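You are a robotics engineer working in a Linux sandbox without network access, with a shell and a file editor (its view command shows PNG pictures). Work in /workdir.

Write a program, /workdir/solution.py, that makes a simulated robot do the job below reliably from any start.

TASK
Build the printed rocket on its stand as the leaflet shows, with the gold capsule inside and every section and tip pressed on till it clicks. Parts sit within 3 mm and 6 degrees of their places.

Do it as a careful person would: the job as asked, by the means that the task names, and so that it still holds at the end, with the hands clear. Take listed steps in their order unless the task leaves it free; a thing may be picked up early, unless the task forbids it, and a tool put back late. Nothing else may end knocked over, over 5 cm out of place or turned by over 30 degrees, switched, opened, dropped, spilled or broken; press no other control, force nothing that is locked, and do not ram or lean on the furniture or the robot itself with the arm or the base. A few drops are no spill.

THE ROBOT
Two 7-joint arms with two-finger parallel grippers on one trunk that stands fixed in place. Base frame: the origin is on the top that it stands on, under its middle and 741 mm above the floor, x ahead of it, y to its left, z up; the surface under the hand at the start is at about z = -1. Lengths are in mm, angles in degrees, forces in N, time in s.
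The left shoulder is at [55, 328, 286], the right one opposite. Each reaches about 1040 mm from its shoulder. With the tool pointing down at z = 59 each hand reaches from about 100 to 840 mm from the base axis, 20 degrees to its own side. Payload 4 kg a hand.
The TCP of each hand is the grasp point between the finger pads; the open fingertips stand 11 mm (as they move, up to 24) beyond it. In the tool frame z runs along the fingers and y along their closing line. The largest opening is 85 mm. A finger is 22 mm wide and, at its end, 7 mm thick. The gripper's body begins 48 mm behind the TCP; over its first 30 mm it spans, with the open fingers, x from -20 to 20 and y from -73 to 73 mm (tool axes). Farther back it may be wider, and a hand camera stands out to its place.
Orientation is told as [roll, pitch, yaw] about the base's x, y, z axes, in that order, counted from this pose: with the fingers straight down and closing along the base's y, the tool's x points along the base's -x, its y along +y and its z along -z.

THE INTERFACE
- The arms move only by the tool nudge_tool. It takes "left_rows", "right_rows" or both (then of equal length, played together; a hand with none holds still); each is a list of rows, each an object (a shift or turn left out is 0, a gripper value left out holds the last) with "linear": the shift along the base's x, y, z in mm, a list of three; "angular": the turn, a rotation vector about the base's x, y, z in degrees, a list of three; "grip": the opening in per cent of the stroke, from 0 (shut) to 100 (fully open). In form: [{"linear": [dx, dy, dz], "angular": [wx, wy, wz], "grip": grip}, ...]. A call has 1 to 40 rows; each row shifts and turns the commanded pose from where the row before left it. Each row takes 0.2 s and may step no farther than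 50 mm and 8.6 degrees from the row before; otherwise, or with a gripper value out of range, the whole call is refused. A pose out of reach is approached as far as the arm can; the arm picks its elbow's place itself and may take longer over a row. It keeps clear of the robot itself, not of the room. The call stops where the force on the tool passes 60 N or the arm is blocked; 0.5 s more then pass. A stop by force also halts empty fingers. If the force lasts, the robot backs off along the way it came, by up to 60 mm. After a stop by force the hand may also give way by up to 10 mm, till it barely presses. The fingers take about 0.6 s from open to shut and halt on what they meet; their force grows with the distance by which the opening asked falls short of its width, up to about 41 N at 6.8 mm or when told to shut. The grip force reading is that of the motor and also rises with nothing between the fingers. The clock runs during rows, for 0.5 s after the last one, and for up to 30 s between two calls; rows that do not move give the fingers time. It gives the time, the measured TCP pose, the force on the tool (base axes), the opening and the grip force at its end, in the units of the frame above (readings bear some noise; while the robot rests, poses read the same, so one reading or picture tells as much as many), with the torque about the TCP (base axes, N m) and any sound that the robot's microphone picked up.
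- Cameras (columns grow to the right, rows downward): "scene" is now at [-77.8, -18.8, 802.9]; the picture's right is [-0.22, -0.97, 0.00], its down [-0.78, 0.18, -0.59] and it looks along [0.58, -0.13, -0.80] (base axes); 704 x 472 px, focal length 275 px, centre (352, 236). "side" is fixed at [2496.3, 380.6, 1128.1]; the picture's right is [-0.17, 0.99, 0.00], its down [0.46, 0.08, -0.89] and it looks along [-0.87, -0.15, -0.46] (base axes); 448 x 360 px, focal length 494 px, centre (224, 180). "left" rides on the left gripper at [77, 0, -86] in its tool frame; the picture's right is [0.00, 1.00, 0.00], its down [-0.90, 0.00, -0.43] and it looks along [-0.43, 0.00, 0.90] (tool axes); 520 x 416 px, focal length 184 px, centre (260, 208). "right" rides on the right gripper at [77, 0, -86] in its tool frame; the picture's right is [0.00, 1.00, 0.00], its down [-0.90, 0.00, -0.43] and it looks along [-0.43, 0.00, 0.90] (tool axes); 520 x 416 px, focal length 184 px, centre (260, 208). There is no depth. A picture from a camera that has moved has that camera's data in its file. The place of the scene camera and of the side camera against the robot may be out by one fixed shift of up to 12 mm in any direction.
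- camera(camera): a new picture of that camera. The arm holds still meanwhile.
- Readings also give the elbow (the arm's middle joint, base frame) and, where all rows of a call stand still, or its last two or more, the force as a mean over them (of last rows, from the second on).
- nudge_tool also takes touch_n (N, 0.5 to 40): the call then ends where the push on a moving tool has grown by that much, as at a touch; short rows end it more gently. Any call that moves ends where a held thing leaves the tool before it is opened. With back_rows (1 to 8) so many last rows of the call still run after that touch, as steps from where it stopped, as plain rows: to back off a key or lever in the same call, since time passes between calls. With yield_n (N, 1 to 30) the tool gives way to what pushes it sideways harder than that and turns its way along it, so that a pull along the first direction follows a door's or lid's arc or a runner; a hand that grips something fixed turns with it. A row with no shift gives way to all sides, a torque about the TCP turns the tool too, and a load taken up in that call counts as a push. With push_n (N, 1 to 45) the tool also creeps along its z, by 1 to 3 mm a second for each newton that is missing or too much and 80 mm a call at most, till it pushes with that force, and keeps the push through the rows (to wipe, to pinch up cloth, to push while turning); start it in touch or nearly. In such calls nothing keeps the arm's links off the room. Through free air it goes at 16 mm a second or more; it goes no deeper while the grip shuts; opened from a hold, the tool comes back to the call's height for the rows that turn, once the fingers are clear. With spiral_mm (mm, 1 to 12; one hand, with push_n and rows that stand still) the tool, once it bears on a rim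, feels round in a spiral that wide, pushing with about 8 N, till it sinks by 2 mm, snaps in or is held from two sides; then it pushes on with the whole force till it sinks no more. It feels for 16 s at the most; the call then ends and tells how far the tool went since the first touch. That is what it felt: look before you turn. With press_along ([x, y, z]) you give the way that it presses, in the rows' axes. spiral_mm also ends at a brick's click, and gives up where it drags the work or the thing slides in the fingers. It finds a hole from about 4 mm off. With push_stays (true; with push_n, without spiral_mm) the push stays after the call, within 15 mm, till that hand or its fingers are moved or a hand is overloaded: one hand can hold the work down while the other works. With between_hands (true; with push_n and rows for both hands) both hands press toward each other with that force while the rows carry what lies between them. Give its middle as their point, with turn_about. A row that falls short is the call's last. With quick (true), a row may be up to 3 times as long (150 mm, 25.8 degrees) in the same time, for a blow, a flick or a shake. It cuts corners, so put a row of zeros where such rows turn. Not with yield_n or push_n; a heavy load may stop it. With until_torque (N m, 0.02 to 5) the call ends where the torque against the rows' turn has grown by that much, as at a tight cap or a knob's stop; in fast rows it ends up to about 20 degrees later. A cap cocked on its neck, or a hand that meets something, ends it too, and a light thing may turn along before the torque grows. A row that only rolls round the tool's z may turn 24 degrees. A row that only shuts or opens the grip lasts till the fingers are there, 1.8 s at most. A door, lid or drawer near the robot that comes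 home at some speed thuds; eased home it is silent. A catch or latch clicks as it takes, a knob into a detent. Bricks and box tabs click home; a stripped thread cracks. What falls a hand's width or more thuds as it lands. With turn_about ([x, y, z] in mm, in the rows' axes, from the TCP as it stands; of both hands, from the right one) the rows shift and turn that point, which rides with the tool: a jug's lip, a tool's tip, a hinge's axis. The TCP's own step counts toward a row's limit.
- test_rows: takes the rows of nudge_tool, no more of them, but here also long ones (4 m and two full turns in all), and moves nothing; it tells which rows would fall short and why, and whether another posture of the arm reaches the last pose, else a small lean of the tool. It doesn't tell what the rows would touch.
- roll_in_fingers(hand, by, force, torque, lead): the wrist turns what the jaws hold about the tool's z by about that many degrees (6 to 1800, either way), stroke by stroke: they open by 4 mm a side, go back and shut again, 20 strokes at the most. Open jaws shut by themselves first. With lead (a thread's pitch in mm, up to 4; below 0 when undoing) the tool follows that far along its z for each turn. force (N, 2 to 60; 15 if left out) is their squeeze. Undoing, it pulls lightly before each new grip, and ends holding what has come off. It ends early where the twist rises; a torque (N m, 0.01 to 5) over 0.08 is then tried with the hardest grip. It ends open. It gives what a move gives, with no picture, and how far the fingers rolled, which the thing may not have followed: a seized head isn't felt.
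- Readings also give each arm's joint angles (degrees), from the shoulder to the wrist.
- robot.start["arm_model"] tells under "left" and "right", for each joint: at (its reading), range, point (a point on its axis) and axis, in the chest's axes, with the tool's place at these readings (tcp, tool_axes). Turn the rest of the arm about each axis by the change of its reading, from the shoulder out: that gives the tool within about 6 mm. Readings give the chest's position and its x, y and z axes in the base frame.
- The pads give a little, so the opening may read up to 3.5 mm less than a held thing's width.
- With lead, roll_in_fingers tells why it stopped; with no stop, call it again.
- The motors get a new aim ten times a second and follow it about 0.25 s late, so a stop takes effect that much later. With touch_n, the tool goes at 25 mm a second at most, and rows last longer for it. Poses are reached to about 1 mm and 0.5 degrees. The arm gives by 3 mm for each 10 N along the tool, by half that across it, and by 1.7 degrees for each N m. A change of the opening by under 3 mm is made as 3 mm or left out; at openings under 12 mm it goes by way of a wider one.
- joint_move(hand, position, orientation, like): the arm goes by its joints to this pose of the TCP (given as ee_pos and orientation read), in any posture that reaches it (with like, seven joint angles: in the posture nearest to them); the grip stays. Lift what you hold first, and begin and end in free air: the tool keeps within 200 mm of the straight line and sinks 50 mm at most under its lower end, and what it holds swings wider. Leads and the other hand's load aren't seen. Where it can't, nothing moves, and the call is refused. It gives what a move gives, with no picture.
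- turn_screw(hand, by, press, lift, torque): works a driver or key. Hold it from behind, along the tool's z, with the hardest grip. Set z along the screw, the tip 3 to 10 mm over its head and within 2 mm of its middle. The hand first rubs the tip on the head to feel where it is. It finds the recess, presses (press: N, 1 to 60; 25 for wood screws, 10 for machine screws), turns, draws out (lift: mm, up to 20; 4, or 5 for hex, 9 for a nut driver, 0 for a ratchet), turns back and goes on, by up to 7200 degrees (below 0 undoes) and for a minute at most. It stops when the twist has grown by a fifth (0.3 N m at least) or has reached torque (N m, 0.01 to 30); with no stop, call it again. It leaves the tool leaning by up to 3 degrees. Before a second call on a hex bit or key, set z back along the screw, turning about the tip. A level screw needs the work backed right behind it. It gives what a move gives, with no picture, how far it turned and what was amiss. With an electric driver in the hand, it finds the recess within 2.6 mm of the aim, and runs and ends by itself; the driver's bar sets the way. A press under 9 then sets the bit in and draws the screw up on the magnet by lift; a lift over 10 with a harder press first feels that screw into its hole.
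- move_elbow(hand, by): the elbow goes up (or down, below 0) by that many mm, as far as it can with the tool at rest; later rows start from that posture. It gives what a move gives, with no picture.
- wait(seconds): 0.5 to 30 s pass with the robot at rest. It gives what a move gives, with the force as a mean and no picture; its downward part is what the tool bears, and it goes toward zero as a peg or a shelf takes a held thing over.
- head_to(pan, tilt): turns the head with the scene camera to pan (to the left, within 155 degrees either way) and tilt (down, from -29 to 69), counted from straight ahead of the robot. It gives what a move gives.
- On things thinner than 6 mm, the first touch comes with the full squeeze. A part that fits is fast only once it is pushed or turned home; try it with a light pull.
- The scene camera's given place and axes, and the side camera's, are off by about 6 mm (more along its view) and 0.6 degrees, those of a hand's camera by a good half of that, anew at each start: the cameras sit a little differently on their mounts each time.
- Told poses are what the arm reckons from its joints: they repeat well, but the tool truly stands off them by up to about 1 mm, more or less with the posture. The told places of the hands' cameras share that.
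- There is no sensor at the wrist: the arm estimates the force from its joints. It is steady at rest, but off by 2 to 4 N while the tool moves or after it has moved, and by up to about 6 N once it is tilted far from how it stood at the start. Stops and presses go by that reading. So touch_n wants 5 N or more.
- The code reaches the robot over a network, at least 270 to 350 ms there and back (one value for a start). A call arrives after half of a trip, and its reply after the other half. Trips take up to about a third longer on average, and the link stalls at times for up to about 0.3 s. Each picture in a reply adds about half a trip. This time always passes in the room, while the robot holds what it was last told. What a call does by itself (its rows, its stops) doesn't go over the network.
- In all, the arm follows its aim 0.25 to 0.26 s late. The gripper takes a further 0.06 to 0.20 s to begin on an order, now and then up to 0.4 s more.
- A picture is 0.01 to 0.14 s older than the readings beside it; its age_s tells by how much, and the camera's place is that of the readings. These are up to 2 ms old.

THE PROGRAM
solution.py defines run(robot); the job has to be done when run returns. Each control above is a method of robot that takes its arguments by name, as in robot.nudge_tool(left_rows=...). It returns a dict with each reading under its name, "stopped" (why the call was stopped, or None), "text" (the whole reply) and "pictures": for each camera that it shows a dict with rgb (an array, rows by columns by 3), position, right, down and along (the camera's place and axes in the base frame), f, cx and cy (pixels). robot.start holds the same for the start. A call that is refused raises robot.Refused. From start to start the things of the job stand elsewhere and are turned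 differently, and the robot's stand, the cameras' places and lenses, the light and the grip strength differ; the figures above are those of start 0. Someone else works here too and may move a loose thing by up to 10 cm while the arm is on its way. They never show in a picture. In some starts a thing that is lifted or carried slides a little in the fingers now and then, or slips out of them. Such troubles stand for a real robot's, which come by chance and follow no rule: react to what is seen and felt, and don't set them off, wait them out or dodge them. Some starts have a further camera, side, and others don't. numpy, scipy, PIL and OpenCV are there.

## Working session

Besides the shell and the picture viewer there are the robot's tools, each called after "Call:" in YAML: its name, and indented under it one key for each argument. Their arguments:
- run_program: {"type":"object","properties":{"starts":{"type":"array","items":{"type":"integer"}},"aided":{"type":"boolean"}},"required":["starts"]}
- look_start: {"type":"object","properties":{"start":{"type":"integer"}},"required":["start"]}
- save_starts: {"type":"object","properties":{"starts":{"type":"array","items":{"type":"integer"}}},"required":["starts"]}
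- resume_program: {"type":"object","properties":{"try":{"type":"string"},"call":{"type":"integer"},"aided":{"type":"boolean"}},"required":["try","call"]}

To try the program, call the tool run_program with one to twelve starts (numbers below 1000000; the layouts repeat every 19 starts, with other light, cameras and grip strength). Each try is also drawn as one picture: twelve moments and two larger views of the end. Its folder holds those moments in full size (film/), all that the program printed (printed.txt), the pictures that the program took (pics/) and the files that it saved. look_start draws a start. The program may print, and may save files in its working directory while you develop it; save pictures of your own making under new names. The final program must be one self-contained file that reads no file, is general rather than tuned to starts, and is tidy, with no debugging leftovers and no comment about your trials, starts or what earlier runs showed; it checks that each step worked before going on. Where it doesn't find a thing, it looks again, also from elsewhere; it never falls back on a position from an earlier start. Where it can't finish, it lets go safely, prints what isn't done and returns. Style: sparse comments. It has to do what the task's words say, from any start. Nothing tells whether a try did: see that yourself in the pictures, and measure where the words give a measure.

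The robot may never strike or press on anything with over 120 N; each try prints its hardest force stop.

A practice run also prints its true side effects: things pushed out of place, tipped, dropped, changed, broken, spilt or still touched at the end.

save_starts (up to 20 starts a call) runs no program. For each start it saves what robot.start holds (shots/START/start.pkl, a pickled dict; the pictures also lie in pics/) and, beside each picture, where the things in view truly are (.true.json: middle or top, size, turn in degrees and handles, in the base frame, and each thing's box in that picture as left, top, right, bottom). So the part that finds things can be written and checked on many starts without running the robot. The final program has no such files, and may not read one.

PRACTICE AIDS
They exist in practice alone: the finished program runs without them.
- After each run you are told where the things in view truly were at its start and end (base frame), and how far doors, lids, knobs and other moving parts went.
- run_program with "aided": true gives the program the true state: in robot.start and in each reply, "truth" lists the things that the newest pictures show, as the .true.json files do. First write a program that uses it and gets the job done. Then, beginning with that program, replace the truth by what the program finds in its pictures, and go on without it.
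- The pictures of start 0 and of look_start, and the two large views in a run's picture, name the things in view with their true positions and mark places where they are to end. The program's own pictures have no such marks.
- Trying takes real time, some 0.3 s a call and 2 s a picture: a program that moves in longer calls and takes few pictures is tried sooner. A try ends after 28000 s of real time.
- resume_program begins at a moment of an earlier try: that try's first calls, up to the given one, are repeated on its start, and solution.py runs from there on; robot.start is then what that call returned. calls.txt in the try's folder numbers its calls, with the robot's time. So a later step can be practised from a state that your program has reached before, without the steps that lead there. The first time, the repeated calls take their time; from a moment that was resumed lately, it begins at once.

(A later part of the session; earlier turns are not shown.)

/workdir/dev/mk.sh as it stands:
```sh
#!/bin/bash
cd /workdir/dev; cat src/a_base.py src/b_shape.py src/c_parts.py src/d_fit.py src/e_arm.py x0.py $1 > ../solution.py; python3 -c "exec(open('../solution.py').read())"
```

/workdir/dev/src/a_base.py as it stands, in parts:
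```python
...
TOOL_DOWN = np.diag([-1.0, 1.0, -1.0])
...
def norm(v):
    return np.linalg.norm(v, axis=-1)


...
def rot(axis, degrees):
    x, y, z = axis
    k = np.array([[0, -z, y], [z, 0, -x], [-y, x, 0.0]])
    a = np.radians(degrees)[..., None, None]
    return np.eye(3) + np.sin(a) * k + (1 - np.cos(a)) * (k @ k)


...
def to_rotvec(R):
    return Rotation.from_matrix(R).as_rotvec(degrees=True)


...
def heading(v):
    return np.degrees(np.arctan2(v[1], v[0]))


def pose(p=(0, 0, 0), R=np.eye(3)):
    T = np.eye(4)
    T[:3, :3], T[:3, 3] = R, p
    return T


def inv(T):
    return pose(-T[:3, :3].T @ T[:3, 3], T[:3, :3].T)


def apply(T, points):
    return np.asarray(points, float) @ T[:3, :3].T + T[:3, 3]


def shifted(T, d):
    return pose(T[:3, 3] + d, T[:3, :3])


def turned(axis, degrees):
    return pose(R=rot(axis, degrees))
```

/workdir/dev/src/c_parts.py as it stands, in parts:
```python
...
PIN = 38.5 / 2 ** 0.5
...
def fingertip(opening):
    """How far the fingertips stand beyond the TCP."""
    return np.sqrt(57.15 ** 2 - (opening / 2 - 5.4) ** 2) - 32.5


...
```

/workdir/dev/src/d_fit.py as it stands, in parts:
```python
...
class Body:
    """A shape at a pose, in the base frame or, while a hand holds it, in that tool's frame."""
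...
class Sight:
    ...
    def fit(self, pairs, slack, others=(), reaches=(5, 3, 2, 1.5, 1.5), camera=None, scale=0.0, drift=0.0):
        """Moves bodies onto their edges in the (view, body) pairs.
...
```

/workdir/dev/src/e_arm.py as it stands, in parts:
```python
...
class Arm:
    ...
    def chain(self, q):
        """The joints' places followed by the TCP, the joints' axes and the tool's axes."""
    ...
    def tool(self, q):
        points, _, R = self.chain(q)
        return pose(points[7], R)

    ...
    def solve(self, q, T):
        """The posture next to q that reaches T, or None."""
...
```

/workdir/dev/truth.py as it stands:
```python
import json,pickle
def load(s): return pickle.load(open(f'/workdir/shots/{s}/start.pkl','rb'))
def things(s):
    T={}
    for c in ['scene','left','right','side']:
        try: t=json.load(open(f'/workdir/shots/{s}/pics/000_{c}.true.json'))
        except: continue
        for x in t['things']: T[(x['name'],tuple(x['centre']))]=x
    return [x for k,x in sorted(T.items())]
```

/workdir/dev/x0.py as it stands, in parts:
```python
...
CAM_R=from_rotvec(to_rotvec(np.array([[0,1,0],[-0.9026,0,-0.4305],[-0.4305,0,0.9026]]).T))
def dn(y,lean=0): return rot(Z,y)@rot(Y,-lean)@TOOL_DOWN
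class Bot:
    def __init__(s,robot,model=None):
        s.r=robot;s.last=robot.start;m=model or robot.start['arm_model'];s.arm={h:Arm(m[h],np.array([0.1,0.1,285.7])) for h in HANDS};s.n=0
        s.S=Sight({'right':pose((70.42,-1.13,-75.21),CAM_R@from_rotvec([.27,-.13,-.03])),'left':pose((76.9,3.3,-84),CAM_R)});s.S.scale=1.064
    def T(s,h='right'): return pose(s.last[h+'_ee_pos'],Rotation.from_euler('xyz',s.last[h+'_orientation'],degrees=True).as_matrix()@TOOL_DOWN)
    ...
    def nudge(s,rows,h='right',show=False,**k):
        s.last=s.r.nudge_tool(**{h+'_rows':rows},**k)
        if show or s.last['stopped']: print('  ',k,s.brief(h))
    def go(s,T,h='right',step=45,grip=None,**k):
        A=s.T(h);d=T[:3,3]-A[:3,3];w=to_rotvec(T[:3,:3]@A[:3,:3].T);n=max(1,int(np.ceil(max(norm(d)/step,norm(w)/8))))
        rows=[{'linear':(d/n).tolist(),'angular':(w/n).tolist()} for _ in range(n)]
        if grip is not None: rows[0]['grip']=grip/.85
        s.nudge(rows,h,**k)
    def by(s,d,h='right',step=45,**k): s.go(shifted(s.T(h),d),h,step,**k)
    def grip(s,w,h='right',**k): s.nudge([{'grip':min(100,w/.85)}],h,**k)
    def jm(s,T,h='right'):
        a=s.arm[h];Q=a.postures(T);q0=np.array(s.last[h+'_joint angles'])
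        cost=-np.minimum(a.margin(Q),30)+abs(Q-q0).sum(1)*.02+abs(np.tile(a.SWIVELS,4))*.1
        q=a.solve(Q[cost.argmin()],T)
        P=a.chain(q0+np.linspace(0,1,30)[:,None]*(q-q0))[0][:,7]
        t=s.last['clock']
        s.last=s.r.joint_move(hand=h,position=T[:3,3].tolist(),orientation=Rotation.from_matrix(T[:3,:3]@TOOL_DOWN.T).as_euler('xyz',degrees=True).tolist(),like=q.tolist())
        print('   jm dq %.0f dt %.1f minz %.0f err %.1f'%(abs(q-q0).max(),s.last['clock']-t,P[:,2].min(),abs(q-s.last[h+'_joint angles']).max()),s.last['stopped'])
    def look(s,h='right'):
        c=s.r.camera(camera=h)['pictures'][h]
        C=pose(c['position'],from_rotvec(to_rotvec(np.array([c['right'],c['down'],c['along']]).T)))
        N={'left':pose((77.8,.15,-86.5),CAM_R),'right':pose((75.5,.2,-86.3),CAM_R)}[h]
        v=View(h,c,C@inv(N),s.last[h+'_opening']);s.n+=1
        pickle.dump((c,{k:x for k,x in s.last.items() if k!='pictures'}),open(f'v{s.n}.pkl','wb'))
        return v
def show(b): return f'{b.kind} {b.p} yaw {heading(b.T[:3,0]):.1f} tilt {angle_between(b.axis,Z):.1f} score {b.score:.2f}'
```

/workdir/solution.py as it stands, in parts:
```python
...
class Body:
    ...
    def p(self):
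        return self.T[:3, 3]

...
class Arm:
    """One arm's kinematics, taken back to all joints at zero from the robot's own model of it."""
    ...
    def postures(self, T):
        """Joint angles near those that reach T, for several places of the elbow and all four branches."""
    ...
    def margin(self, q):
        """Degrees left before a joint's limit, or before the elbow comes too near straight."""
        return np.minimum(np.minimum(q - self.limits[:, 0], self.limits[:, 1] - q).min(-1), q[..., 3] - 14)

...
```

View /workdir/dev/a.png

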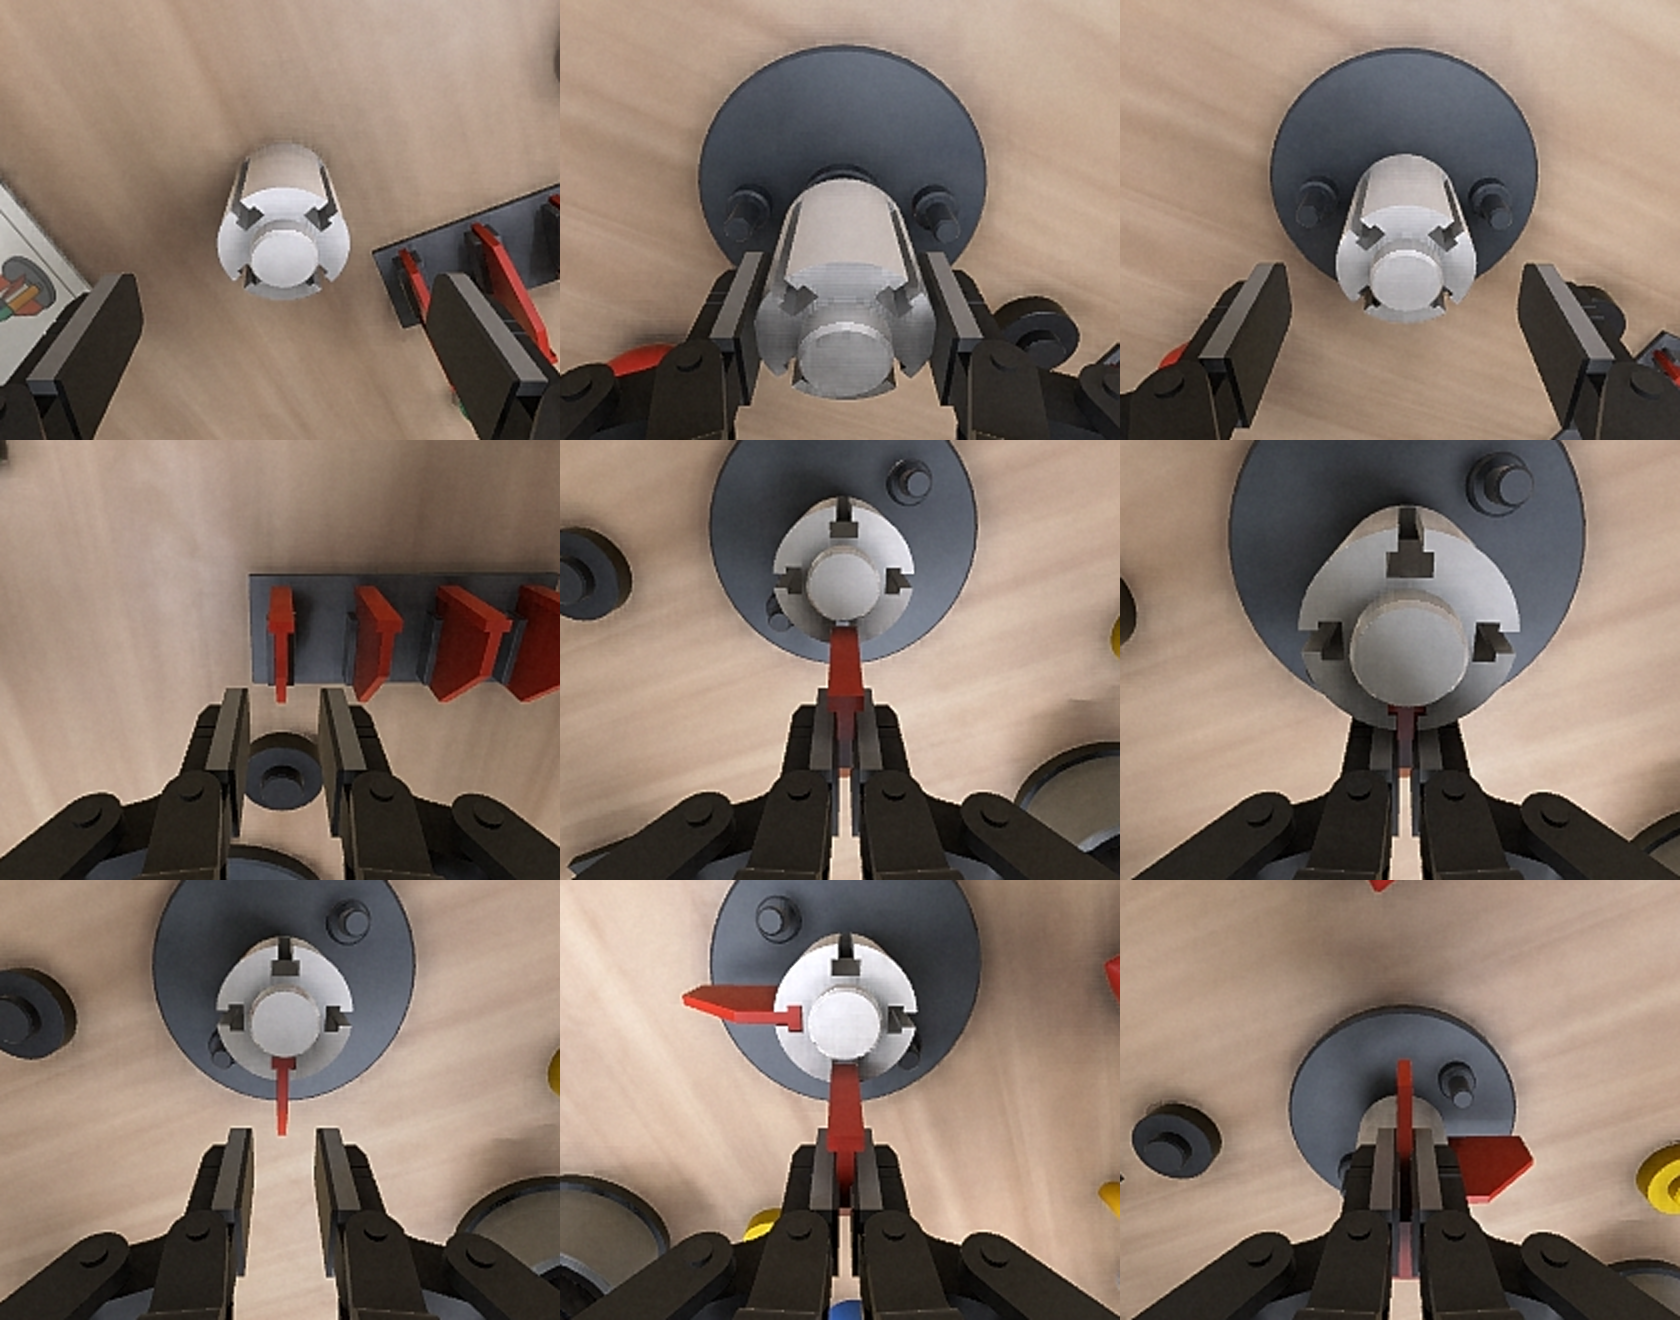

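```bash
cd /workdir/dev; sed -i 's/rot(Y,-lean)@TOOL_DOWN/rot(Y,lean)@TOOL_DOWN/' x0.py; python3 - <<'EOF'
from truth import *
open('m15.py','w').write('MODEL='+repr(load(15)['arm_model'])+'\n')
EOF
cat m15.py > e5.py; cat >> e5.py <<'EOF'
def run(robot):
    b=Bot(robot,MODEL);S=b.S;s=S.scale;z0=-7.7
    stand=Body('stand',pose((243.9,83.4,z0),rot(Z,-116)));tail=Body('tail',pose((243.85,83.55,16.05),rot(Z,153.6)));built=[stand,tail]
    fin=Body('fin',pose((408+24.7*.1045,286+24.7*.9945,-3.2),rot(Z,-96)));g=pose((23*s,0,17*s+fingertip(4)),dn(180))
    b.jm(shifted(fin.T@g,[0,0,100]));b.go(shifted(fin.T@g,[0,0,45]),grip=22);v=b.look()
    S.fit([(v,fin)],{fin:[2,2,.5,.5,.5,2]});print(show(fin))
    b.go(fin.T@g,step=15);b.grip(0);held=Body('fin',inv(b.T())@fin.T,'right');b.by([0,0,30],step=10);b.by([0,0,70]);b.by([0,-100,50])
    def seat_of(): return tail.T@turned(Z,270)@pose((13.5*s,0,6*s))
    b.jm(shifted(seat_of(),[0,0,110])@inv(held.T));b.go(shifted(seat_of(),[0,0,44*s+3])@inv(held.T))
    v=b.look();S.fit([(v,held),(v,tail)],{held:[1,.3,1,.5,2,.5],tail:[1,1,.2,.2,.2,1]},[held,tail,stand])
    zs=(seat_of()@inv(held.T))[2,3]
    for dx,dy in[(1,0),(0,1),(-1,0),(0,-1.5)]:
        b.go(shifted(seat_of()@pose((dx,dy,0)),[0,0,44*s+2])@inv(held.T));v=b.look();print('off',(inv(seat_of())@v.tool@held.T)[:3,3],'rim',zs+44*s)
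        b.nudge([{'linear':[0,0,-1]}]*7,touch_n=6,show=True)
        if dy==-1.5 and b.T()[2,3]>zs+44: b.nudge([{}]*3,push_n=10,spiral_mm=3,show=True)
        elif dy!=-1.5: b.by([0,0,10],step=5)
    b.nudge([{'linear':[0,0,-2.5]}]*21,touch_n=12,show=True);b.grip(20);b.by([0,0,130])
    def put(kind,body,g,seat,h,below,gap,forces=(10,20,30,40),w=None,search=None):
        print('=====',kind)
        G=body.T@g;b.jm(shifted(G,[0,0,170]),h);b.go(shifted(G,[0,0,45]),h,grip=w or 85);v=b.look(h)
        S.fit([(v,body)],{body:[3,3,.3,.01,.01,5]});print(show(body))
        b.go(body.T@g,h,step=15);b.grip(0,h);held=Body(kind,inv(b.T(h))@body.T,h);print(b.last[h+'_opening']);b.by([0,0,200],h)
        b.jm(shifted(seat,[0,0,90])@inv(held.T),h);b.go(shifted(seat,[0,0,gap+5])@inv(held.T),h)
        v=b.look(h);h0=held.T;S.fit([(v,held),(v,below)],{held:[2,.3,2,.5,3,.5],below:[1,1,.3,.1,.1,.1]},[held,*built]);print('slip',(held.T@inv(h0))[:3,3],show(held),show(below))
        W=seat@inv(held.T);b.go(shifted(W,[0,0,gap+2]),h);print('seat z of tcp',W[2,3])
        b.nudge([{'linear':[0,0,-1.5]}]*int(gap/1.5+4),h,touch_n=6,show=True)
        for f in forces: b.nudge([{}]*4,h,push_n=f,press_along=[0,0,-1],show=True)
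        b.look(h);b.grip(b.last[h+'_opening']+12,h);b.by([0,0,60],h,step=20,show=True);v=b.look(h);body.T=seat;built.append(body)
        S.fit([(v,body)],{body:[1,1,3,1,1,.1]},built);print(show(body),'seat',seat[:3,3]);b.by([0,0,60],h)
    up=lambda k,x,y:Body(k,pose((x,y,z0)))
    gr=lambda z,w,yaw:pose((0,0,z*s+fingertip(w*s)),dn(yaw))
    collar=up('collar',289,214);put('collar',collar,gr(2,44,60),pose(tail.p+50*s*Z),'right',tail,8*s)
    for k,(x,y) in zip((1,-1),[(429,-171),(203,-130)]):
        bo=up('booster',x,y);put('booster',bo,gr(51,22,-71),pose(apply(stand.T,[k*PIN*s,k*PIN*s,22*s])),'right',stand,16*s,w=45)
EOF
./mk.sh e5.py
```

```text
(no output)
```

Call:
resume_program:
  try: "006_start15"
  call: 93
  aided: true

```text
start 15: the program crashed; ended at 276 s after 57 calls; force stops 0; side effects: rk booster0 is still touched; picture: runs/007_start15/film.png
truly, at the start (base frame, mm): rocket stand middle [244.0, 84.0, 13.0], turned -116.0 degrees; tail section middle [443.0, 204.0, 23.0], turned -166.0 degrees; fin middle [298.0, 297.0, 20.0], turned -96.0 degrees; fin middle [334.0, 293.0, 20.0], turned -96.0 degrees; fin middle [371.0, 290.0, 20.0], turned -96.0 degrees; fin middle [408.0, 286.0, 20.0], turned -96.0 degrees; capsule middle [344.0, -119.0, 5.0], turned 10.0 degrees; booster middle [429.0, -171.0, 29.0], turned -48.0 degrees; booster middle [203.0, -130.0, 29.0], turned -148.0 degrees; collar middle [289.0, 214.0, 4.0], turned -174.0 degrees; tank section middle [131.0, -169.0, 16.0], turned -22.0 degrees; band middle [124.0, -57.0, 4.0], turned 43.0 degrees; cabin section middle [358.0, -218.0, 10.0], turned 136.0 degrees; nose cone middle [378.0, 22.0, 14.0], turned -128.0 degrees; booster tip middle [185.0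, 392.0, 2.0], turned -16.0 degrees; booster tip middle [405.0, 393.0, 2.0], turned 69.0 degrees
truly, at the end (base frame, mm): rocket stand middle [244.0, 83.0, 13.0], turned -116.0 degrees; tail section middle [244.0, 84.0, 47.0], turned 154.0 degrees; fin middle [209.0, 101.0, 45.0], turned 154.0 degrees; fin middle [227.0, 49.0, 45.0], turned -116.0 degrees; fin middle [279.0, 67.0, 45.0], turned -26.0 degrees; fin middle [261.0, 119.0, 45.0], turned 64.0 degrees; capsule middle [344.0, -119.0, 5.0], turned 10.0 degrees; booster middle [430.0, -171.0, 229.0], turned -48.0 degrees; booster middle [203.0, -130.0, 29.0], turned -148.0 degrees; collar middle [244.0, 84.0, 80.0], turned -174.0 degrees; tank section middle [131.0, -169.0, 16.0], turned -22.0 degrees; band middle [124.0, -57.0, 4.0], turned 43.0 degrees; cabin section middle [358.0, -218.0, 10.0], turned 136.0 degrees; nose cone middle [378.0, 22.0, 14.0], turned -128.0 degrees; booster tip middle [185.0, 392.0, 2.0], turned -16.0 degrees; booster tip middle [405.0, 393.0, 2.0], turned 69.0 degrees
253.6 | ee_pos: [244.0, 83.8, 93.1] | orientation: [-0.1, -0.2, 60.0] | contact_force: [-2.7, -6.1, 19.7] | mean force: [-2.64, -5.8, 17.93] | wrist_torque: [-0.11, 0.07, 0.1] | opening: 46.8 | gripper_force: 40.3 | heard: snap
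   {'push_n': 30, 'press_along': [0, 0, -1]} clock: 255.3 | ee_pos: [244.3, 84.6, 90.0] | orientation: [-0.2, -0.5, 60.0] | contact_force: [-0.7, -6.6, 27.3] | mean force: [-1.56, -7.4, 26.47] | wrist_torque: [-0.06, 0.25, -0.01] | opening: 46.8 | gripper_force: 40.9
   {'push_n': 40, 'press_along': [0, 0, -1]} clock: 256.9 | ee_pos: [244.3, 84.8, 89.9] | orientation: [-0.1, -0.5, 60.0] | contact_force: [-1.6, -10.7, 41.7] | mean force: [-1.4, -9.95, 38.86] | wrist_torque: [-0.14, 0.33, -0.01] | opening: 46.8 | gripper_force: 40.9
   {} clock: 261.2 | ee_pos: [245.7, 84.1, 131.6] | orientation: [-0.1, -0.1, 60.0] | contact_force: [1.7, -2.1, -0.7] | wrist_torque: [0.29, 0.23, 0.05] | opening: 58.3 | gripper_force: 0.2
collar [244.07  83.76  69.07] yaw 0.0 tilt 0.2 score 0.69 seat [244.31  83.9   69.25]
===== booster
   jm dq 91 dt 5.4 minz 192 err 3.6 None
booster [ 429.35 -170.81   -7.71] yaw -0.0 tilt 0.0 score 0.80
23.2
Traceback (most recent call last):
  File "solution.py", line 536, in run
    bo=up('booster',x,y);put('booster',bo,gr(51,22,-71),pose(apply(stand.T,[k*PIN*s,k*PIN*s,22*s])),'right',stand,16*s,w=45)
                         ~~~^^^^^^^^^^^^^^^^^^^^^^^^^^^^^^^^^^^^^^^^^^^^^^^^^^^^^^^^^^^^^^^^^^^^^^^^^^^^^^^^^^^^^^^^^^^^^^^^
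  File "solution.py", line 525, in put
    b.jm(shifted(seat,[0,0,90])@inv(held.T),h);b.go(shifted(seat,[0,0,gap+5])@inv(held.T),h)
    ~~~~^^^^^^^^^^^^^^^^^^^^^^^^^^^^^^^^^^^^^^
  File "solution.py", line 492, in jm
    s.last=s.r.joint_move(hand=h,position=T[:3,3].tolist(),orientation=Rotation.from_matrix(T[:3,:3]@TOOL_DOWN.T).as_euler('xyz',degrees=True).tolist(),like=q.tolist())
           ~~~~~~~~~~~~~~^^^^^^^^^^^^^^^^^^^^^^^^^^^^^^^^^^^^^^^^^^^^^^^^^^^^^^^^^^^^^^^^^^^^^^^^^^^^^^^^^^^^^^^^^^^^^^^^^^^^^^^^^^^^^^^^^^^^^^^^^^^^^^^^^^^^^^^^^^^^^^^
Refused: it found no way there; nothing moved
```

```bash
cd /workdir; cat > dev/pr.sh <<'EOF'
#!/bin/bash
sed "s/| wrist_torque: [^|]*//; s/the force on the tool changed.*//; s/| mean force: [^|]*//; s/, 'press_along': \[0, 0, -1\]//; s/clock: //; s/orientation/o/; s/contact_force/F/;s/gripper_force/gf/" /workdir/runs/$1*/printed.txt | cut -c1-${2:-420} | grep -v '^ *File\|^ *[~^]'
EOF
chmod +x dev/pr.sh; dev/pr.sh 007 | head -32; tail -3 runs/007_start15/calls.txt; cd dev;  python3 - <<'EOF'
exec(open('../solution.py').read())
import glob
c,r=pickle.load(open(sorted(glob.glob('../runs/007_start15/v*.pkl'),key=lambda p:int(p.split('/v')[-1][:-4]))[-1],'rb'))
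print(r['right_joint angles'],r['left_joint angles'])
a=Arm(MODEL['right'],np.array([0,0,285.7]))
T=pose((258,45,190),dn(-71));Q=a.postures(T);print(Q[[4,5,6,15,16,17]],a.margin(Q).max())
EOF
```

```text
   jm dq 78 dt 4.5 minz 139 err 1.7 None
fin [410.2  310.48  -3.3 ] yaw -95.8 tilt 0.1 score 0.88
   jm dq 149 dt 8.5 minz 175 err 1.0 None
off [ 1.01 -0.22 48.83] rim 112.51547119632784
   {'touch_n': 6} 194.9 | ee_pos: [262.6, 119.9, 112.1] | o: [0.2, -0.2, -116.3] | F: [1.9, -2.5, 0.8] | opening: 4.3 | gf: 36.9 | stopped in row 7 (right hand): 
off [-0.65  0.73 49.07] rim 112.51547119632784
   {'touch_n': 6} 199.9 | ee_pos: [260.9, 119.0, 107.1] | o: [0.2, -0.2, -116.3] | F: [0.7, -1.3, 0.8] | opening: 4.3 | gf: 37.7
off [-0.98  0.33 49.14] rim 112.51547119632784
   {'touch_n': 6} 205.1 | ee_pos: [261.4, 118.2, 107.7] | o: [0.2, -0.1, -116.3] | F: [1.0, -0.5, -0.3] | opening: 4.3 | gf: 37.0
off [-0.01 -2.06 47.55] rim 112.51547119632784
   {'touch_n': 6} 210.0 | ee_pos: [263.3, 118.9, 112.0] | o: [0.1, -0.1, -116.6] | F: [0.6, -0.2, -0.3] | opening: 4.3 | gf: 37.3 | stopped in row 7 (right hand): 
   {'push_n': 10, 'spiral_mm': 3} 216.7 | ee_pos: [261.2, 119.4, 64.7] | o: [0.0, -1.4, -116.5] | F: [2.1, -1.9, 1.1] | opening: 4.3 | gf: 36.6 | the right tool went since the first touch: [-2.1, 0.5, -47.2] | stopped in row 3 (right hand): it sank and bears again, or is held from two sides; the commanded pose is now the measured one
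   {'touch_n': 12} 218.5 | ee_pos: [261.2, 119.8, 64.6] | o: [-0.1, -1.4, -116.5] | F: [0.8, -1.6, 0.3] | opening: 4.3 | gf: 37.6 | stopped in row 4 (right hand): 
===== collar
   jm dq 147 dt 11.4 minz 186 err 0.4 None
collar [289.47 213.73  -7.71] yaw -0.0 tilt 0.0 score 0.76
46.8
   jm dq 35 dt 3.3 minz 183 err 1.6 None
slip [-0.02 -0.16  0.13] collar [-0.04  0.04 24.14] yaw -120.1 tilt 179.9 score 0.68 tail [243.84  83.15  16.1 ] yaw 153.6 tilt 0.0 score 0.83
seat z of tcp 93.38098467830308
   {'touch_n': 6} 250.3 | ee_pos: [244.4, 83.7, 94.4] | o: [-0.1, -0.1, 59.9] | F: [0.8, -2.0, 0.0] | opening: 46.8 | gf: 40.9 | stopped in row 9 (right hand): 
   {'push_n': 10} 252.0 | ee_pos: [244.5, 84.0, 94.2] | o: [-0.1, -0.1, 59.9] | F: [-1.8, -4.5, 10.8] | opening: 46.8 | gf: 40.5
   {'push_n': 20} 253.6 | ee_pos: [244.0, 83.8, 93.1] | o: [-0.1, -0.2, 60.0] | F: [-2.7, -6.1, 19.7] | opening: 46.8 | gf: 40.3 | heard: snap
   {'push_n': 30} 255.3 | ee_pos: [244.3, 84.6, 90.0] | o: [-0.2, -0.5, 60.0] | F: [-0.7, -6.6, 27.3] | opening: 46.8 | gf: 40.9
   {'push_n': 40} 256.9 | ee_pos: [244.3, 84.8, 89.9] | o: [-0.1, -0.5, 60.0] | F: [-1.6, -10.7, 41.7] | opening: 46.8 | gf: 40.9
   {} 261.2 | ee_pos: [245.7, 84.1, 131.6] | o: [-0.1, -0.1, 60.0] | F: [1.7, -2.1, -0.7] | opening: 58.3 | gf: 0.2
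collar [244.07  83.76  69.07] yaw 0.0 tilt 0.2 score 0.69 seat [244.31  83.9   69.25]
===== booster
   jm dq 91 dt 5.4 minz 192 err 3.6 None
booster [ 429.35 -170.81   -7.71] yaw -0.0 tilt 0.0 score 0.80
23.2
Traceback (most recent call last):
147 272.3 s nudge_tool
148 273.7 s nudge_tool
149 275.6 s nudge_tool
[-17.0, 45.1, -64.3, 109.6, -131.4, -58.2, -140.4] [26.1, 6.0, 78.0, 100.5, -5.9, 78.2, -127.0]
[[  85.16   25.5    32.47  100.96  -15.79   58.12   62.21]
 [  62.17   22.72    0.    100.96   -0.     56.32   46.83]
 [  39.17   25.5   -32.47  100.96   15.79   58.12   31.46]
 [  85.16   25.5    32.47  100.96  164.21  -58.12 -117.79]
 [  62.17   22.72    0.    100.96  180.    -56.32 -133.17]
 [  39.17   25.5   -32.47  100.96 -164.21  -58.12 -148.54]] 44.0405859341172
```

```bash
cd /workdir/dev; python3 - <<'EOF'
s=open('x0.py').read()
a=s.index("    def jm(s");b=s.index("    def look(")
s=s[:a]+'''    def jm(s,T,h='right'):
        a=s.arm[h];Q=a.postures(T);q0=np.array(s.last[h+'_joint angles'])
        cost=-np.minimum(a.margin(Q),30)+abs(Q-q0).sum(1)*.02+abs(np.tile(a.SWIVELS,4))*.1+abs(Q[:,4])*.2
        q=a.solve(Q[cost.argmin()],T)
        def one(q):
            q0=np.array(s.last[h+'_joint angles']);T=a.tool(q);P=a.chain(q0+np.linspace(0,1,30)[:,None]*(q-q0))[0][:,7];t=s.last['clock']
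            msg='   jm dq %.0f sink %.0f minz %.0f dev %.0f'%(abs(q-q0).max(),min(P[0,2],P[-1,2])-P[:,2].min(),P[:,2].min(),norm(P-np.linspace(P[0],P[-1],30)).max())
            try: s.last=s.r.joint_move(hand=h,position=T[:3,3].tolist(),orientation=Rotation.from_matrix(T[:3,:3]@TOOL_DOWN.T).as_euler('xyz',degrees=True).tolist(),like=q.tolist())
            except s.r.Refused as e:
                print(msg,'refused',q0,q);m=(q0+q)/2;M=a.tool(m);M[2,3]=max(M[2,3],P[0,2],P[-1,2])
                if abs(q-q0).max()<20: raise
                one(a.solve(m,M));one(q);return
            print(msg,'dt %.1f err %.1f'%(s.last['clock']-t,abs(q-s.last[h+'_joint angles']).max()),s.last['stopped'] or '')
        one(q)
'''+s[b:]
open('x0.py','w').write(s)
EOF
cat m15.py > e6.py; cat >> e6.py <<'EOF'
def run(robot):
    b=Bot(robot,MODEL);S=b.S;s=S.scale;z0=-7.7
    stand=Body('stand',pose((243.9,83.4,z0),rot(Z,-116)));tail=Body('tail',pose((243.85,83.55,16.05),rot(Z,153.6)));collar=Body('collar',pose((244,83.7,69.1)));built=[stand,tail,collar]
    def pick(body,g,h,w=85,slack=[3,3,.3,.01,.01,5]):
        print('=====',body.kind)
        G=body.T@g;b.jm(shifted(G,[0,0,170]),h);b.go(shifted(G,[0,0,45]),h,grip=w);v=b.look(h)
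        S.fit([(v,body)],{body:slack});print(show(body))
        b.go(body.T@g,h,step=15);b.grip(0,h);held=Body(body.kind,inv(b.T(h))@body.T,h);print(b.last[h+'_opening']);b.by([0,0,200],h);return held
    def place(held,seat,below,gap,forces=(10,20)):
        h=held.hand
        b.jm(shifted(seat,[0,0,90])@inv(held.T),h);b.go(shifted(seat,[0,0,gap+5])@inv(held.T),h)
        v=b.look(h);h0=held.T;S.fit([(v,held),(v,below)],{held:[2,.3,2,.5,3,.5],below:[1,1,.3,.1,.1,.1]},[held,*built]);print('v',b.n,'slip',held.p-h0[:3,3],to_rotvec(held.T[:3,:3]@h0[:3,:3].T),held.score,show(below))
        W=seat@inv(held.T);b.go(shifted(W,[0,0,gap+2]),h);print('seat tcp',W[:3,3])
        b.nudge([{'linear':[0,0,-1.5]}]*int(gap/1.5+4),h,touch_n=6,show=True)
        for f in forces: b.nudge([{}]*4,h,push_n=f,press_along=[0,0,-1],show=True)
        b.look(h);b.grip(b.last[h+'_opening']+10,h);b.by([0,0,60],h,step=20);v=b.look(h);body=Body(held.kind,seat);built.append(body)
        S.fit([(v,body)],{body:[1,1,3,1,1,.1]},built);print(show(body),'seat',seat[:3,3]);b.by([0,0,60],h);return body
    def press(body,h,yaw):
        top=body.p+body.shape.high[2]*s*Z
        b.jm(pose(top+(fingertip(0)+60)*Z,dn(yaw)),h);b.grip(0,h);b.by([0,0,-55],h);print('top tcp',top[2]+fingertip(0))
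        b.nudge([{'linear':[0,0,-1]}]*12,h,touch_n=6,show=True)
        for f in (10,20,30,40): b.nudge([{}]*4,h,push_n=f,show=True)
        b.look(h);b.by([0,0,70],h,step=20);b.grip(60,h)
    up=lambda k,x,y:Body(k,pose((x,y,z0)))
    gr=lambda z,w,yaw:pose((0,0,z*s+fingertip(w*s)),dn(yaw))
    seat=lambda k:pose(apply(stand.T,[k*PIN*s,k*PIN*s,22*s]))
    b1=place(Body('booster',inv(gr(51,22,-71)),'right'),seat(1),stand,16*s)
    b2=place(pick(up('booster',203,-130),gr(51,22,-71),'right',45),seat(-1),stand,16*s)
    press(b2,'right',20)
    b.jm(pose((380,-330,250),dn(0)))
    for (x,y),bo in zip([(185,392),(405,393)],(b2,b1)):
        b.jm(pose((x,y,200),dn(0)),'left');b.by([0,0,-140],'left');v=b.look('left');C=[]
        for a in range(0,360,30):
            R=rot(Z,a+180)@rot(Y,-114);t=Body('tip',pose(np.array([x,y,z0+10])-R[:,2]*13.75*s+[0,0,-1.3],R));S.fit([(v,t)],{t:[3,3,1,.1,.1,15]});C.append(t)
        t=max(C,key=lambda t:t.score);print('tip',t.p,heading(t.axis),t.T[:3,0],[round(c.score,2) for c in C]);b.by([0,0,140],'left')
        R=dn(180,-60);g=pose(np.array([0,0,4*s])-R[:,2]*(fingertip(23)-7),R)
        R=dn(0,-60);g=pose(np.array([0,0,4*s])-R[:,2]*(fingertip(23)-7),R)
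        if (t.T@g)[2,2]>0: R=dn(180,-60);g=pose(np.array([0,0,4*s])-R[:,2]*(fingertip(23)-7),R)
        print((t.T@g)[:3]);held=pick(t,g,'left',45,[3,3,.5,.1,.1,5])
        w=-g[:3,2];want=heading(bo.p-stand.p)+(0 if bo is b2 else 0)
        body=place(held,pose(bo.p+62*s*Z,rot(Z,want-heading(w))),bo,6.5*s,forces=(8,) if bo is b2 else (10,20))
        press(body,'left',0)
        break
    b.jm(pose((330,480,300),dn(0)),'left')
    cab=place(pick(up('cabin',358,-218),gr(6,44,20),'right'),pose(collar.p+13*s*Z),collar,8*s,forces=(8,));press(cab,'right',20)
    cap=place(pick(up('capsule',344,-119),gr(12,14,20),'right',40),pose(cab.p+24*s*Z),cab,10*s,forces=())
    R=rot(Z,142+180)@rot(Y,-92);nose=Body('nose',pose((378+30*.788,22-30*.6157,15),R));R=dn(0,-35);g=pose(np.array([0,0,9*s])-R[:,2]*(fingertip(46)-4),R)
    if (nose.T@g)[2,2]>0: R=dn(180,-35);g=pose(np.array([0,0,9*s])-R[:,2]*(fingertip(46)-4),R)
    print((nose.T@g)[:3]);held=pick(nose,g,'right',85,[3,3,.5,.1,.1,5])
    nose=place(held,pose(cab.p+26*s*Z,rot(Z,-70-heading(-g[:3,2]))),cab,16*s,forces=(8,));press(nose,'right',20)
EOF
./mk.sh e6.py
```

```text
(no output)
```

Call:
resume_program:
  try: "007_start15"
  call: 149
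  aided: true

```text
start 15: the program crashed; ended at 423 s after 89 calls; force stops 0; side effects: rk tip0 is still touched; picture: runs/008_start15/film.png
truly, at the start (base frame, mm): rocket stand middle [244.0, 84.0, 13.0], turned -116.0 degrees; tail section middle [443.0, 204.0, 23.0], turned -166.0 degrees; fin middle [298.0, 297.0, 20.0], turned -96.0 degrees; fin middle [334.0, 293.0, 20.0], turned -96.0 degrees; fin middle [371.0, 290.0, 20.0], turned -96.0 degrees; fin middle [408.0, 286.0, 20.0], turned -96.0 degrees; capsule middle [344.0, -119.0, 5.0], turned 10.0 degrees; booster middle [429.0, -171.0, 29.0], turned -48.0 degrees; booster middle [203.0, -130.0, 29.0], turned -148.0 degrees; collar middle [289.0, 214.0, 4.0], turned -174.0 degrees; tank section middle [131.0, -169.0, 16.0], turned -22.0 degrees; band middle [124.0, -57.0, 4.0], turned 43.0 degrees; cabin section middle [358.0, -218.0, 10.0], turned 136.0 degrees; nose cone middle [378.0, 22.0, 14.0], turned -128.0 degrees; booster tip middle [185.0, 392.0, 2.0], turned -16.0 degrees; booster tip middle [405.0, 393.0, 2.0], turned 69.0 degrees
truly, at the end (base frame, mm): rocket stand middle [244.0, 84.0, 13.0], turned -116.0 degrees; tail section middle [244.0, 84.0, 47.0], turned 154.0 degrees; fin middle [209.0, 101.0, 45.0], turned 154.0 degrees; fin middle [227.0, 49.0, 45.0], turned -116.0 degrees; fin middle [279.0, 67.0, 45.0], turned -26.0 degrees; fin middle [261.0, 119.0, 45.0], turned 64.0 degrees; capsule middle [344.0, -119.0, 5.0], turned 10.0 degrees; booster middle [257.0, 45.0, 52.0], turned -48.0 degrees; booster middle [231.0, 122.0, 52.0], turned -148.0 degrees; collar middle [244.0, 84.0, 80.0], turned -174.0 degrees; tank section middle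 [131.0, -169.0, 16.0], turned -22.0 degrees; band middle [124.0, -57.0, 4.0], turned 43.0 degrees; cabin section middle [358.0, -218.0, 10.0], turned 136.0 degrees; nose cone middle [378.0, 22.0, 14.0], turned -128.0 degrees; booster tip middle [212.0, 287.0, 228.0], turned 108.0 degrees; booster tip middle [405.0, 393.0, 2.0], turned 69.0 degrees
answer
Refused: it found no way there; nothing moved

During handling of the above exception, another exception occurred:

Traceback (most recent call last):
  File "solution.py", line 493, in one
    try: s.last=s.r.joint_move(hand=h,position=T[:3,3].tolist(),orientation=Rotation.from_matrix(T[:3,:3]@TOOL_DOWN.T).as_euler('xyz',degrees=True).tolist(),like=q.tolist())
                ~~~~~~~~~~~~~~^^^^^^^^^^^^^^^^^^^^^^^^^^^^^^^^^^^^^^^^^^^^^^^^^^^^^^^^^^^^^^^^^^^^^^^^^^^^^^^^^^^^^^^^^^^^^^^^^^^^^^^^^^^^^^^^^^^^^^^^^^^^^^^^^^^^^^^^^^^^^^^
Refused: it found no way there; nothing moved

During handling of the above exception, another exception occurred:

Traceback (most recent call last):
  File "solution.py", line 549, in run
    body=place(held,pose(bo.p+62*s*Z,rot(Z,want-heading(w))),bo,6.5*s,forces=(8,) if bo is b2 else (10,20))
  File "solution.py", line 519, in place
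    b.jm(shifted(seat,[0,0,90])@inv(held.T),h);b.go(shifted(seat,[0,0,gap+5])@inv(held.T),h)
    ~~~~^^^^^^^^^^^^^^^^^^^^^^^^^^^^^^^^^^^^^^
  File "solution.py", line 499, in jm
    one(q)
    ~~~^^^
  File "solution.py", line 497, in one
    one(a.solve(m,M));one(q);return
                      ~~~^^^
  File "solution.py", line 497, in one
    one(a.solve(m,M));one(q);return
    ~~~^^^^^^^^^^^^^^
  File "solution.py", line 497, in one
    one(a.solve(m,M));one(q);return
                      ~~~^^^
  File "solution.py", line 493, in one
    try: s.last=s.r.joint_move(hand=h,position=T[:3,3].tolist(),orientation=Rotation.from_matrix(T[:3,:3]@TOOL_DOWN.T).as_euler('xyz',degrees=True).tolist(),like=q.tolist())
                ~~~~~~~~~~~~~~^^^^^^^^^^^^^^^^^^^^^^^^^^^^^^^^^^^^^^^^^^^^^^^^^^^^^^^^^^^^^^^^^^^^^^^^^^^^^^^^^^^^^^^^^^^^^^^^^^^^^^^^^^^^^^^^^^^^^^^^^^^^^^^^^^^^^^^^^^^^^^^
Refused: it found no way there; nothing moved
```

```bash
cd /workdir; dev/pr.sh 008 260 | head -62
```

```text
   jm dq 176 sink 0 minz 184 dev 338 refused [ -24.3   34.3  -77.    94.3 -146.1  -79.1 -128.7] [ 62.07  23.07   0.02 101.66  -0.01  55.27  46.95]
   jm dq 88 sink 7 minz 265 dev 127 refused [ -24.3   34.3  -77.    94.3 -146.1  -79.1 -128.7] [ 18.89  28.69 -38.49  97.98 -73.06 -11.92 -40.87]
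   jm dq 52 sink 0 minz 272 dev 28 dt 4.7 err 1.9 
   jm dq 45 sink 0 minz 351 dev 48 refused [  -3.7   28.7  -59.9   90.3 -117.7  -49.9  -76.1] [ 18.89  28.69 -38.49  97.98 -73.06 -11.92 -40.87]
   jm dq 22 sink 0 minz 351 dev 12 dt 3.0 err 1.5 
   jm dq 23 sink 0 minz 351 dev 12 dt 3.5 err 2.0 
   jm dq 88 sink 0 minz 184 dev 139 refused [ 17.6  29.3 -40.5  98.1 -72.5 -12.9 -40.6] [ 62.07  23.07   0.02 101.66  -0.01  55.27  46.95]
   jm dq 48 sink 0 minz 350 dev 56 refused [ 17.6  29.3 -40.5  98.1 -72.5 -12.9 -40.6] [ 45.6   19.65 -11.75  90.78 -30.32  35.52  -7.65]
   jm dq 24 sink 0 minz 350 dev 15 refused [ 17.6  29.3 -40.5  98.1 -72.5 -12.9 -40.6] [ 31.6   24.47 -26.12  94.44 -51.41  11.31 -24.12]
   jm dq 14 sink 0 minz 350 dev 4 dt 2.9 err 0.9 
   jm dq 12 sink 0 minz 374 dev 4 dt 1.8 err 1.0 
   jm dq 24 sink 0 minz 350 dev 14 dt 2.8 err 1.6 
   jm dq 55 sink 0 minz 184 dev 29 dt 3.8 err 2.4 
v 1 slip [ 0.03 -0.24 -0.15] [ 0.09 -0.42  0.  ] 0.7236558769267049 stand [243.95  83.48  -7.68] yaw -116.0 tilt 0.0 score 0.81
seat tcp [257.54  44.13  94.12]
   {'touch_n': 6} 305.1 | ee_pos: [257.7, 44.3, 94.6] | o: [0.1, 0.6, -71.0] | F: [1.8, 0.2, 1.9] | opening: 23.2 | gf: 41.0 | stopped in row 15 (right hand): 
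   {'push_n': 10} 306.8 | ee_pos: [257.7, 44.4, 94.6] | o: [0.1, 0.5, -71.0] | F: [0.6, -1.9, 10.3] | opening: 23.2 | gf: 40.5
   {'push_n': 20} 308.4 | ee_pos: [257.6, 44.5, 94.6] | o: [0.2, 0.5, -71.0] | F: [-0.7, -4.7, 21.0] | opening: 23.2 | gf: 41.0
booster [257.18  44.53  15.46] yaw 0.0 tilt 0.2 score 0.74 seat [257.24  44.67  15.71]
===== booster
   jm dq 25 sink 0 minz 206 dev 12 dt 2.2 err 4.5 
booster [ 202.62 -129.89   -7.71] yaw 0.0 tilt 0.0 score 0.80
23.2
   jm dq 36 sink 0 minz 184 dev 27 dt 2.7 err 1.2 
v 5 slip [ 1.11 -0.03 -1.79] [-0.12 -0.16 -0.  ] 0.7522870362561456 stand [243.92  83.18  -7.69] yaw -116.0 tilt 0.0 score 0.74
seat tcp [231.2  120.62  92.53]
   {'touch_n': 6} 332.6 | ee_pos: [231.3, 120.6, 94.3] | o: [0.1, 0.3, -70.9] | F: [1.8, 0.0, 2.2] | opening: 22.9 | gf: 40.3 | stopped in row 15 (right hand): 
   {'push_n': 10} 334.3 | ee_pos: [231.3, 121.0, 94.2] | o: [0.1, 0.3, -70.9] | F: [0.8, -1.4, 11.2] | opening: 22.9 | gf: 40.8
   {'push_n': 20} 335.9 | ee_pos: [231.0, 121.4, 94.2] | o: [0.1, 0.4, -70.9] | F: [-0.4, -4.0, 19.1] | opening: 22.9 | gf: 40.9
booster [230.69 122.28  17.09] yaw -0.0 tilt 0.1 score 0.88 seat [230.6  122.21  15.73]
   jm dq 91 sink 0 minz 174 dev 0 dt 5.6 err 2.8 
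top tcp 114.37017303171909
   {'touch_n': 6} 352.5 | ee_pos: [230.5, 122.1, 112.9] | o: [0.2, 0.2, 19.8] | F: [1.7, -2.3, 2.8] | opening: 0.0 | gf: 32.9 | stopped in row 9 (right hand): 
   {'push_n': 10} 354.1 | ee_pos: [230.8, 123.3, 113.0] | o: [0.3, 0.1, 19.8] | F: [1.0, -2.9, 9.8] | opening: 0.0 | gf: 33.0
   {'push_n': 20} 355.7 | ee_pos: [230.6, 124.2, 113.0] | o: [0.4, -0.1, 19.8] | F: [1.2, -3.5, 19.0] | opening: 0.0 | gf: 33.0
   {'push_n': 30} 357.4 | ee_pos: [230.8, 125.2, 113.2] | o: [0.6, -0.1, 19.8] | F: [-0.9, -5.9, 30.8] | opening: 0.0 | gf: 31.0
   {'push_n': 40} 359.1 | ee_pos: [230.8, 126.1, 113.1] | o: [0.7, -0.2, 19.8] | F: [-2.2, -8.1, 40.1] | opening: 0.0 | gf: 31.1
   jm dq 88 sink 0 minz 160 dev 164 dt 4.8 err 1.1 
   jm dq 78 sink 0 minz 200 dev 21 dt 4.5 err 1.3 
tip [175.03 401.27   6.79] -41.593503246717944 [ 0.3  -0.27  0.91] [np.float64(0.33), np.float64(0.3), np.float64(0.3), np.float64(0.27), np.float64(0.21), np.float64(0.42), np.float64(0.31), np.float64(0.31), np.float64(0.34), np.float64(0.37), np.float64(0.8
[[ -0.44   0.66  -0.61 188.42]
 [  0.39   0.75   0.54 389.38]
 [  0.81  -0.    -0.59  15.24]]
===== tip
   jm dq 69 sink 0 minz 185 dev 23 dt 4.0 err 0.9 
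tip [174.9  400.71   6.73] yaw -41.9 tilt 114.0 score 0.83
22.9
   jm dq 116 sink 41 minz 145 dev 94 refused [  45.7   26.6   35.9  126.3   13.1   78.  -152.3] [ 120.26  -60.84  117.29  175.89   15.19  -38.42 -103.3 ]
   jm dq 52 sink 22 minz 194 dev 27 dt 4.0 err 5.0 
   jm dq 80 sink 0 minz 186 dev 42 refused [  57.5  -23.5   43.2  140.6    9.9   41.8 -131.1] [ 120.26  -60.84  117.29  175.89   15.19  -38.42 -103.3 ]
   jm dq 34 sink 2 minz 214 dev 9 refused [  57.5  -23.5   43.2  140.6    9.9   41.8 -131.1] [  83.75  -42.37   71.48  155.88   10.03    7.61 -119.53]
   jm dq 16 sink 1 minz 215 dev 2 dt 11.9 err 179.4 
   jm dq 193 sink 10 minz 206 dev 103 refused [-109.2  -28.9  -56.1  144.9  -55.    80.6  -21.5] [  83.75  -42.37   71.48  155.88   10.03    7.61 -119.53]
   jm dq 96 sink 11 minz 206 dev 37 refused [-109.2  -28.9  -56.1  144.9  -55.    80.6  -21.5] [-12.73 -35.64   7.69 150.39 -22.48  44.1  -70.51]
   jm dq 49 sink 3 minz 214 dev 12 refused [-109.2  -28.9  -56.1  144.9  -55.    80.6  -21.5] [-60.4  -34.47 -21.78 144.14 -36.42  67.79 -48.43]
   jm dq 26 sink 0 minz 217 dev 4 dt 3.1 err 1.8 
   jm dq 25 sink 1 minz 228 dev 3 dt 2.3 err 1.0 
   jm dq 47 sink 0 minz 229 dev 8 refused [-59.4 -34.  -21.8 144.1 -36.3  67.2 -49.1] [-12.73 -35.64   7.69 150.39 -22.48  44.1  -70.51]
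   jm dq 23 sink 0 minz 229 dev 2 refused [-59.4 -34.  -21.8 144.1 -36.3  67.2 -49.1] [-36.07 -34.86  -7.04 147.17 -29.35  55.77 -59.86]
   jm dq 12 sink 0 minz 229 dev 1 dt 3.4 err 47.1 
   jm dq 59 sink 0 minz 229 dev 13 refused [-94.8 -45.1 -22.  144.7 -36.5  87.3 -19.2] [-36.07 -34.86  -7.04 147.17 -29.35  55.77 -59.86]
   jm dq 29 sink 0 minz 231 dev 4 dt 1.6 err 29.6 
```

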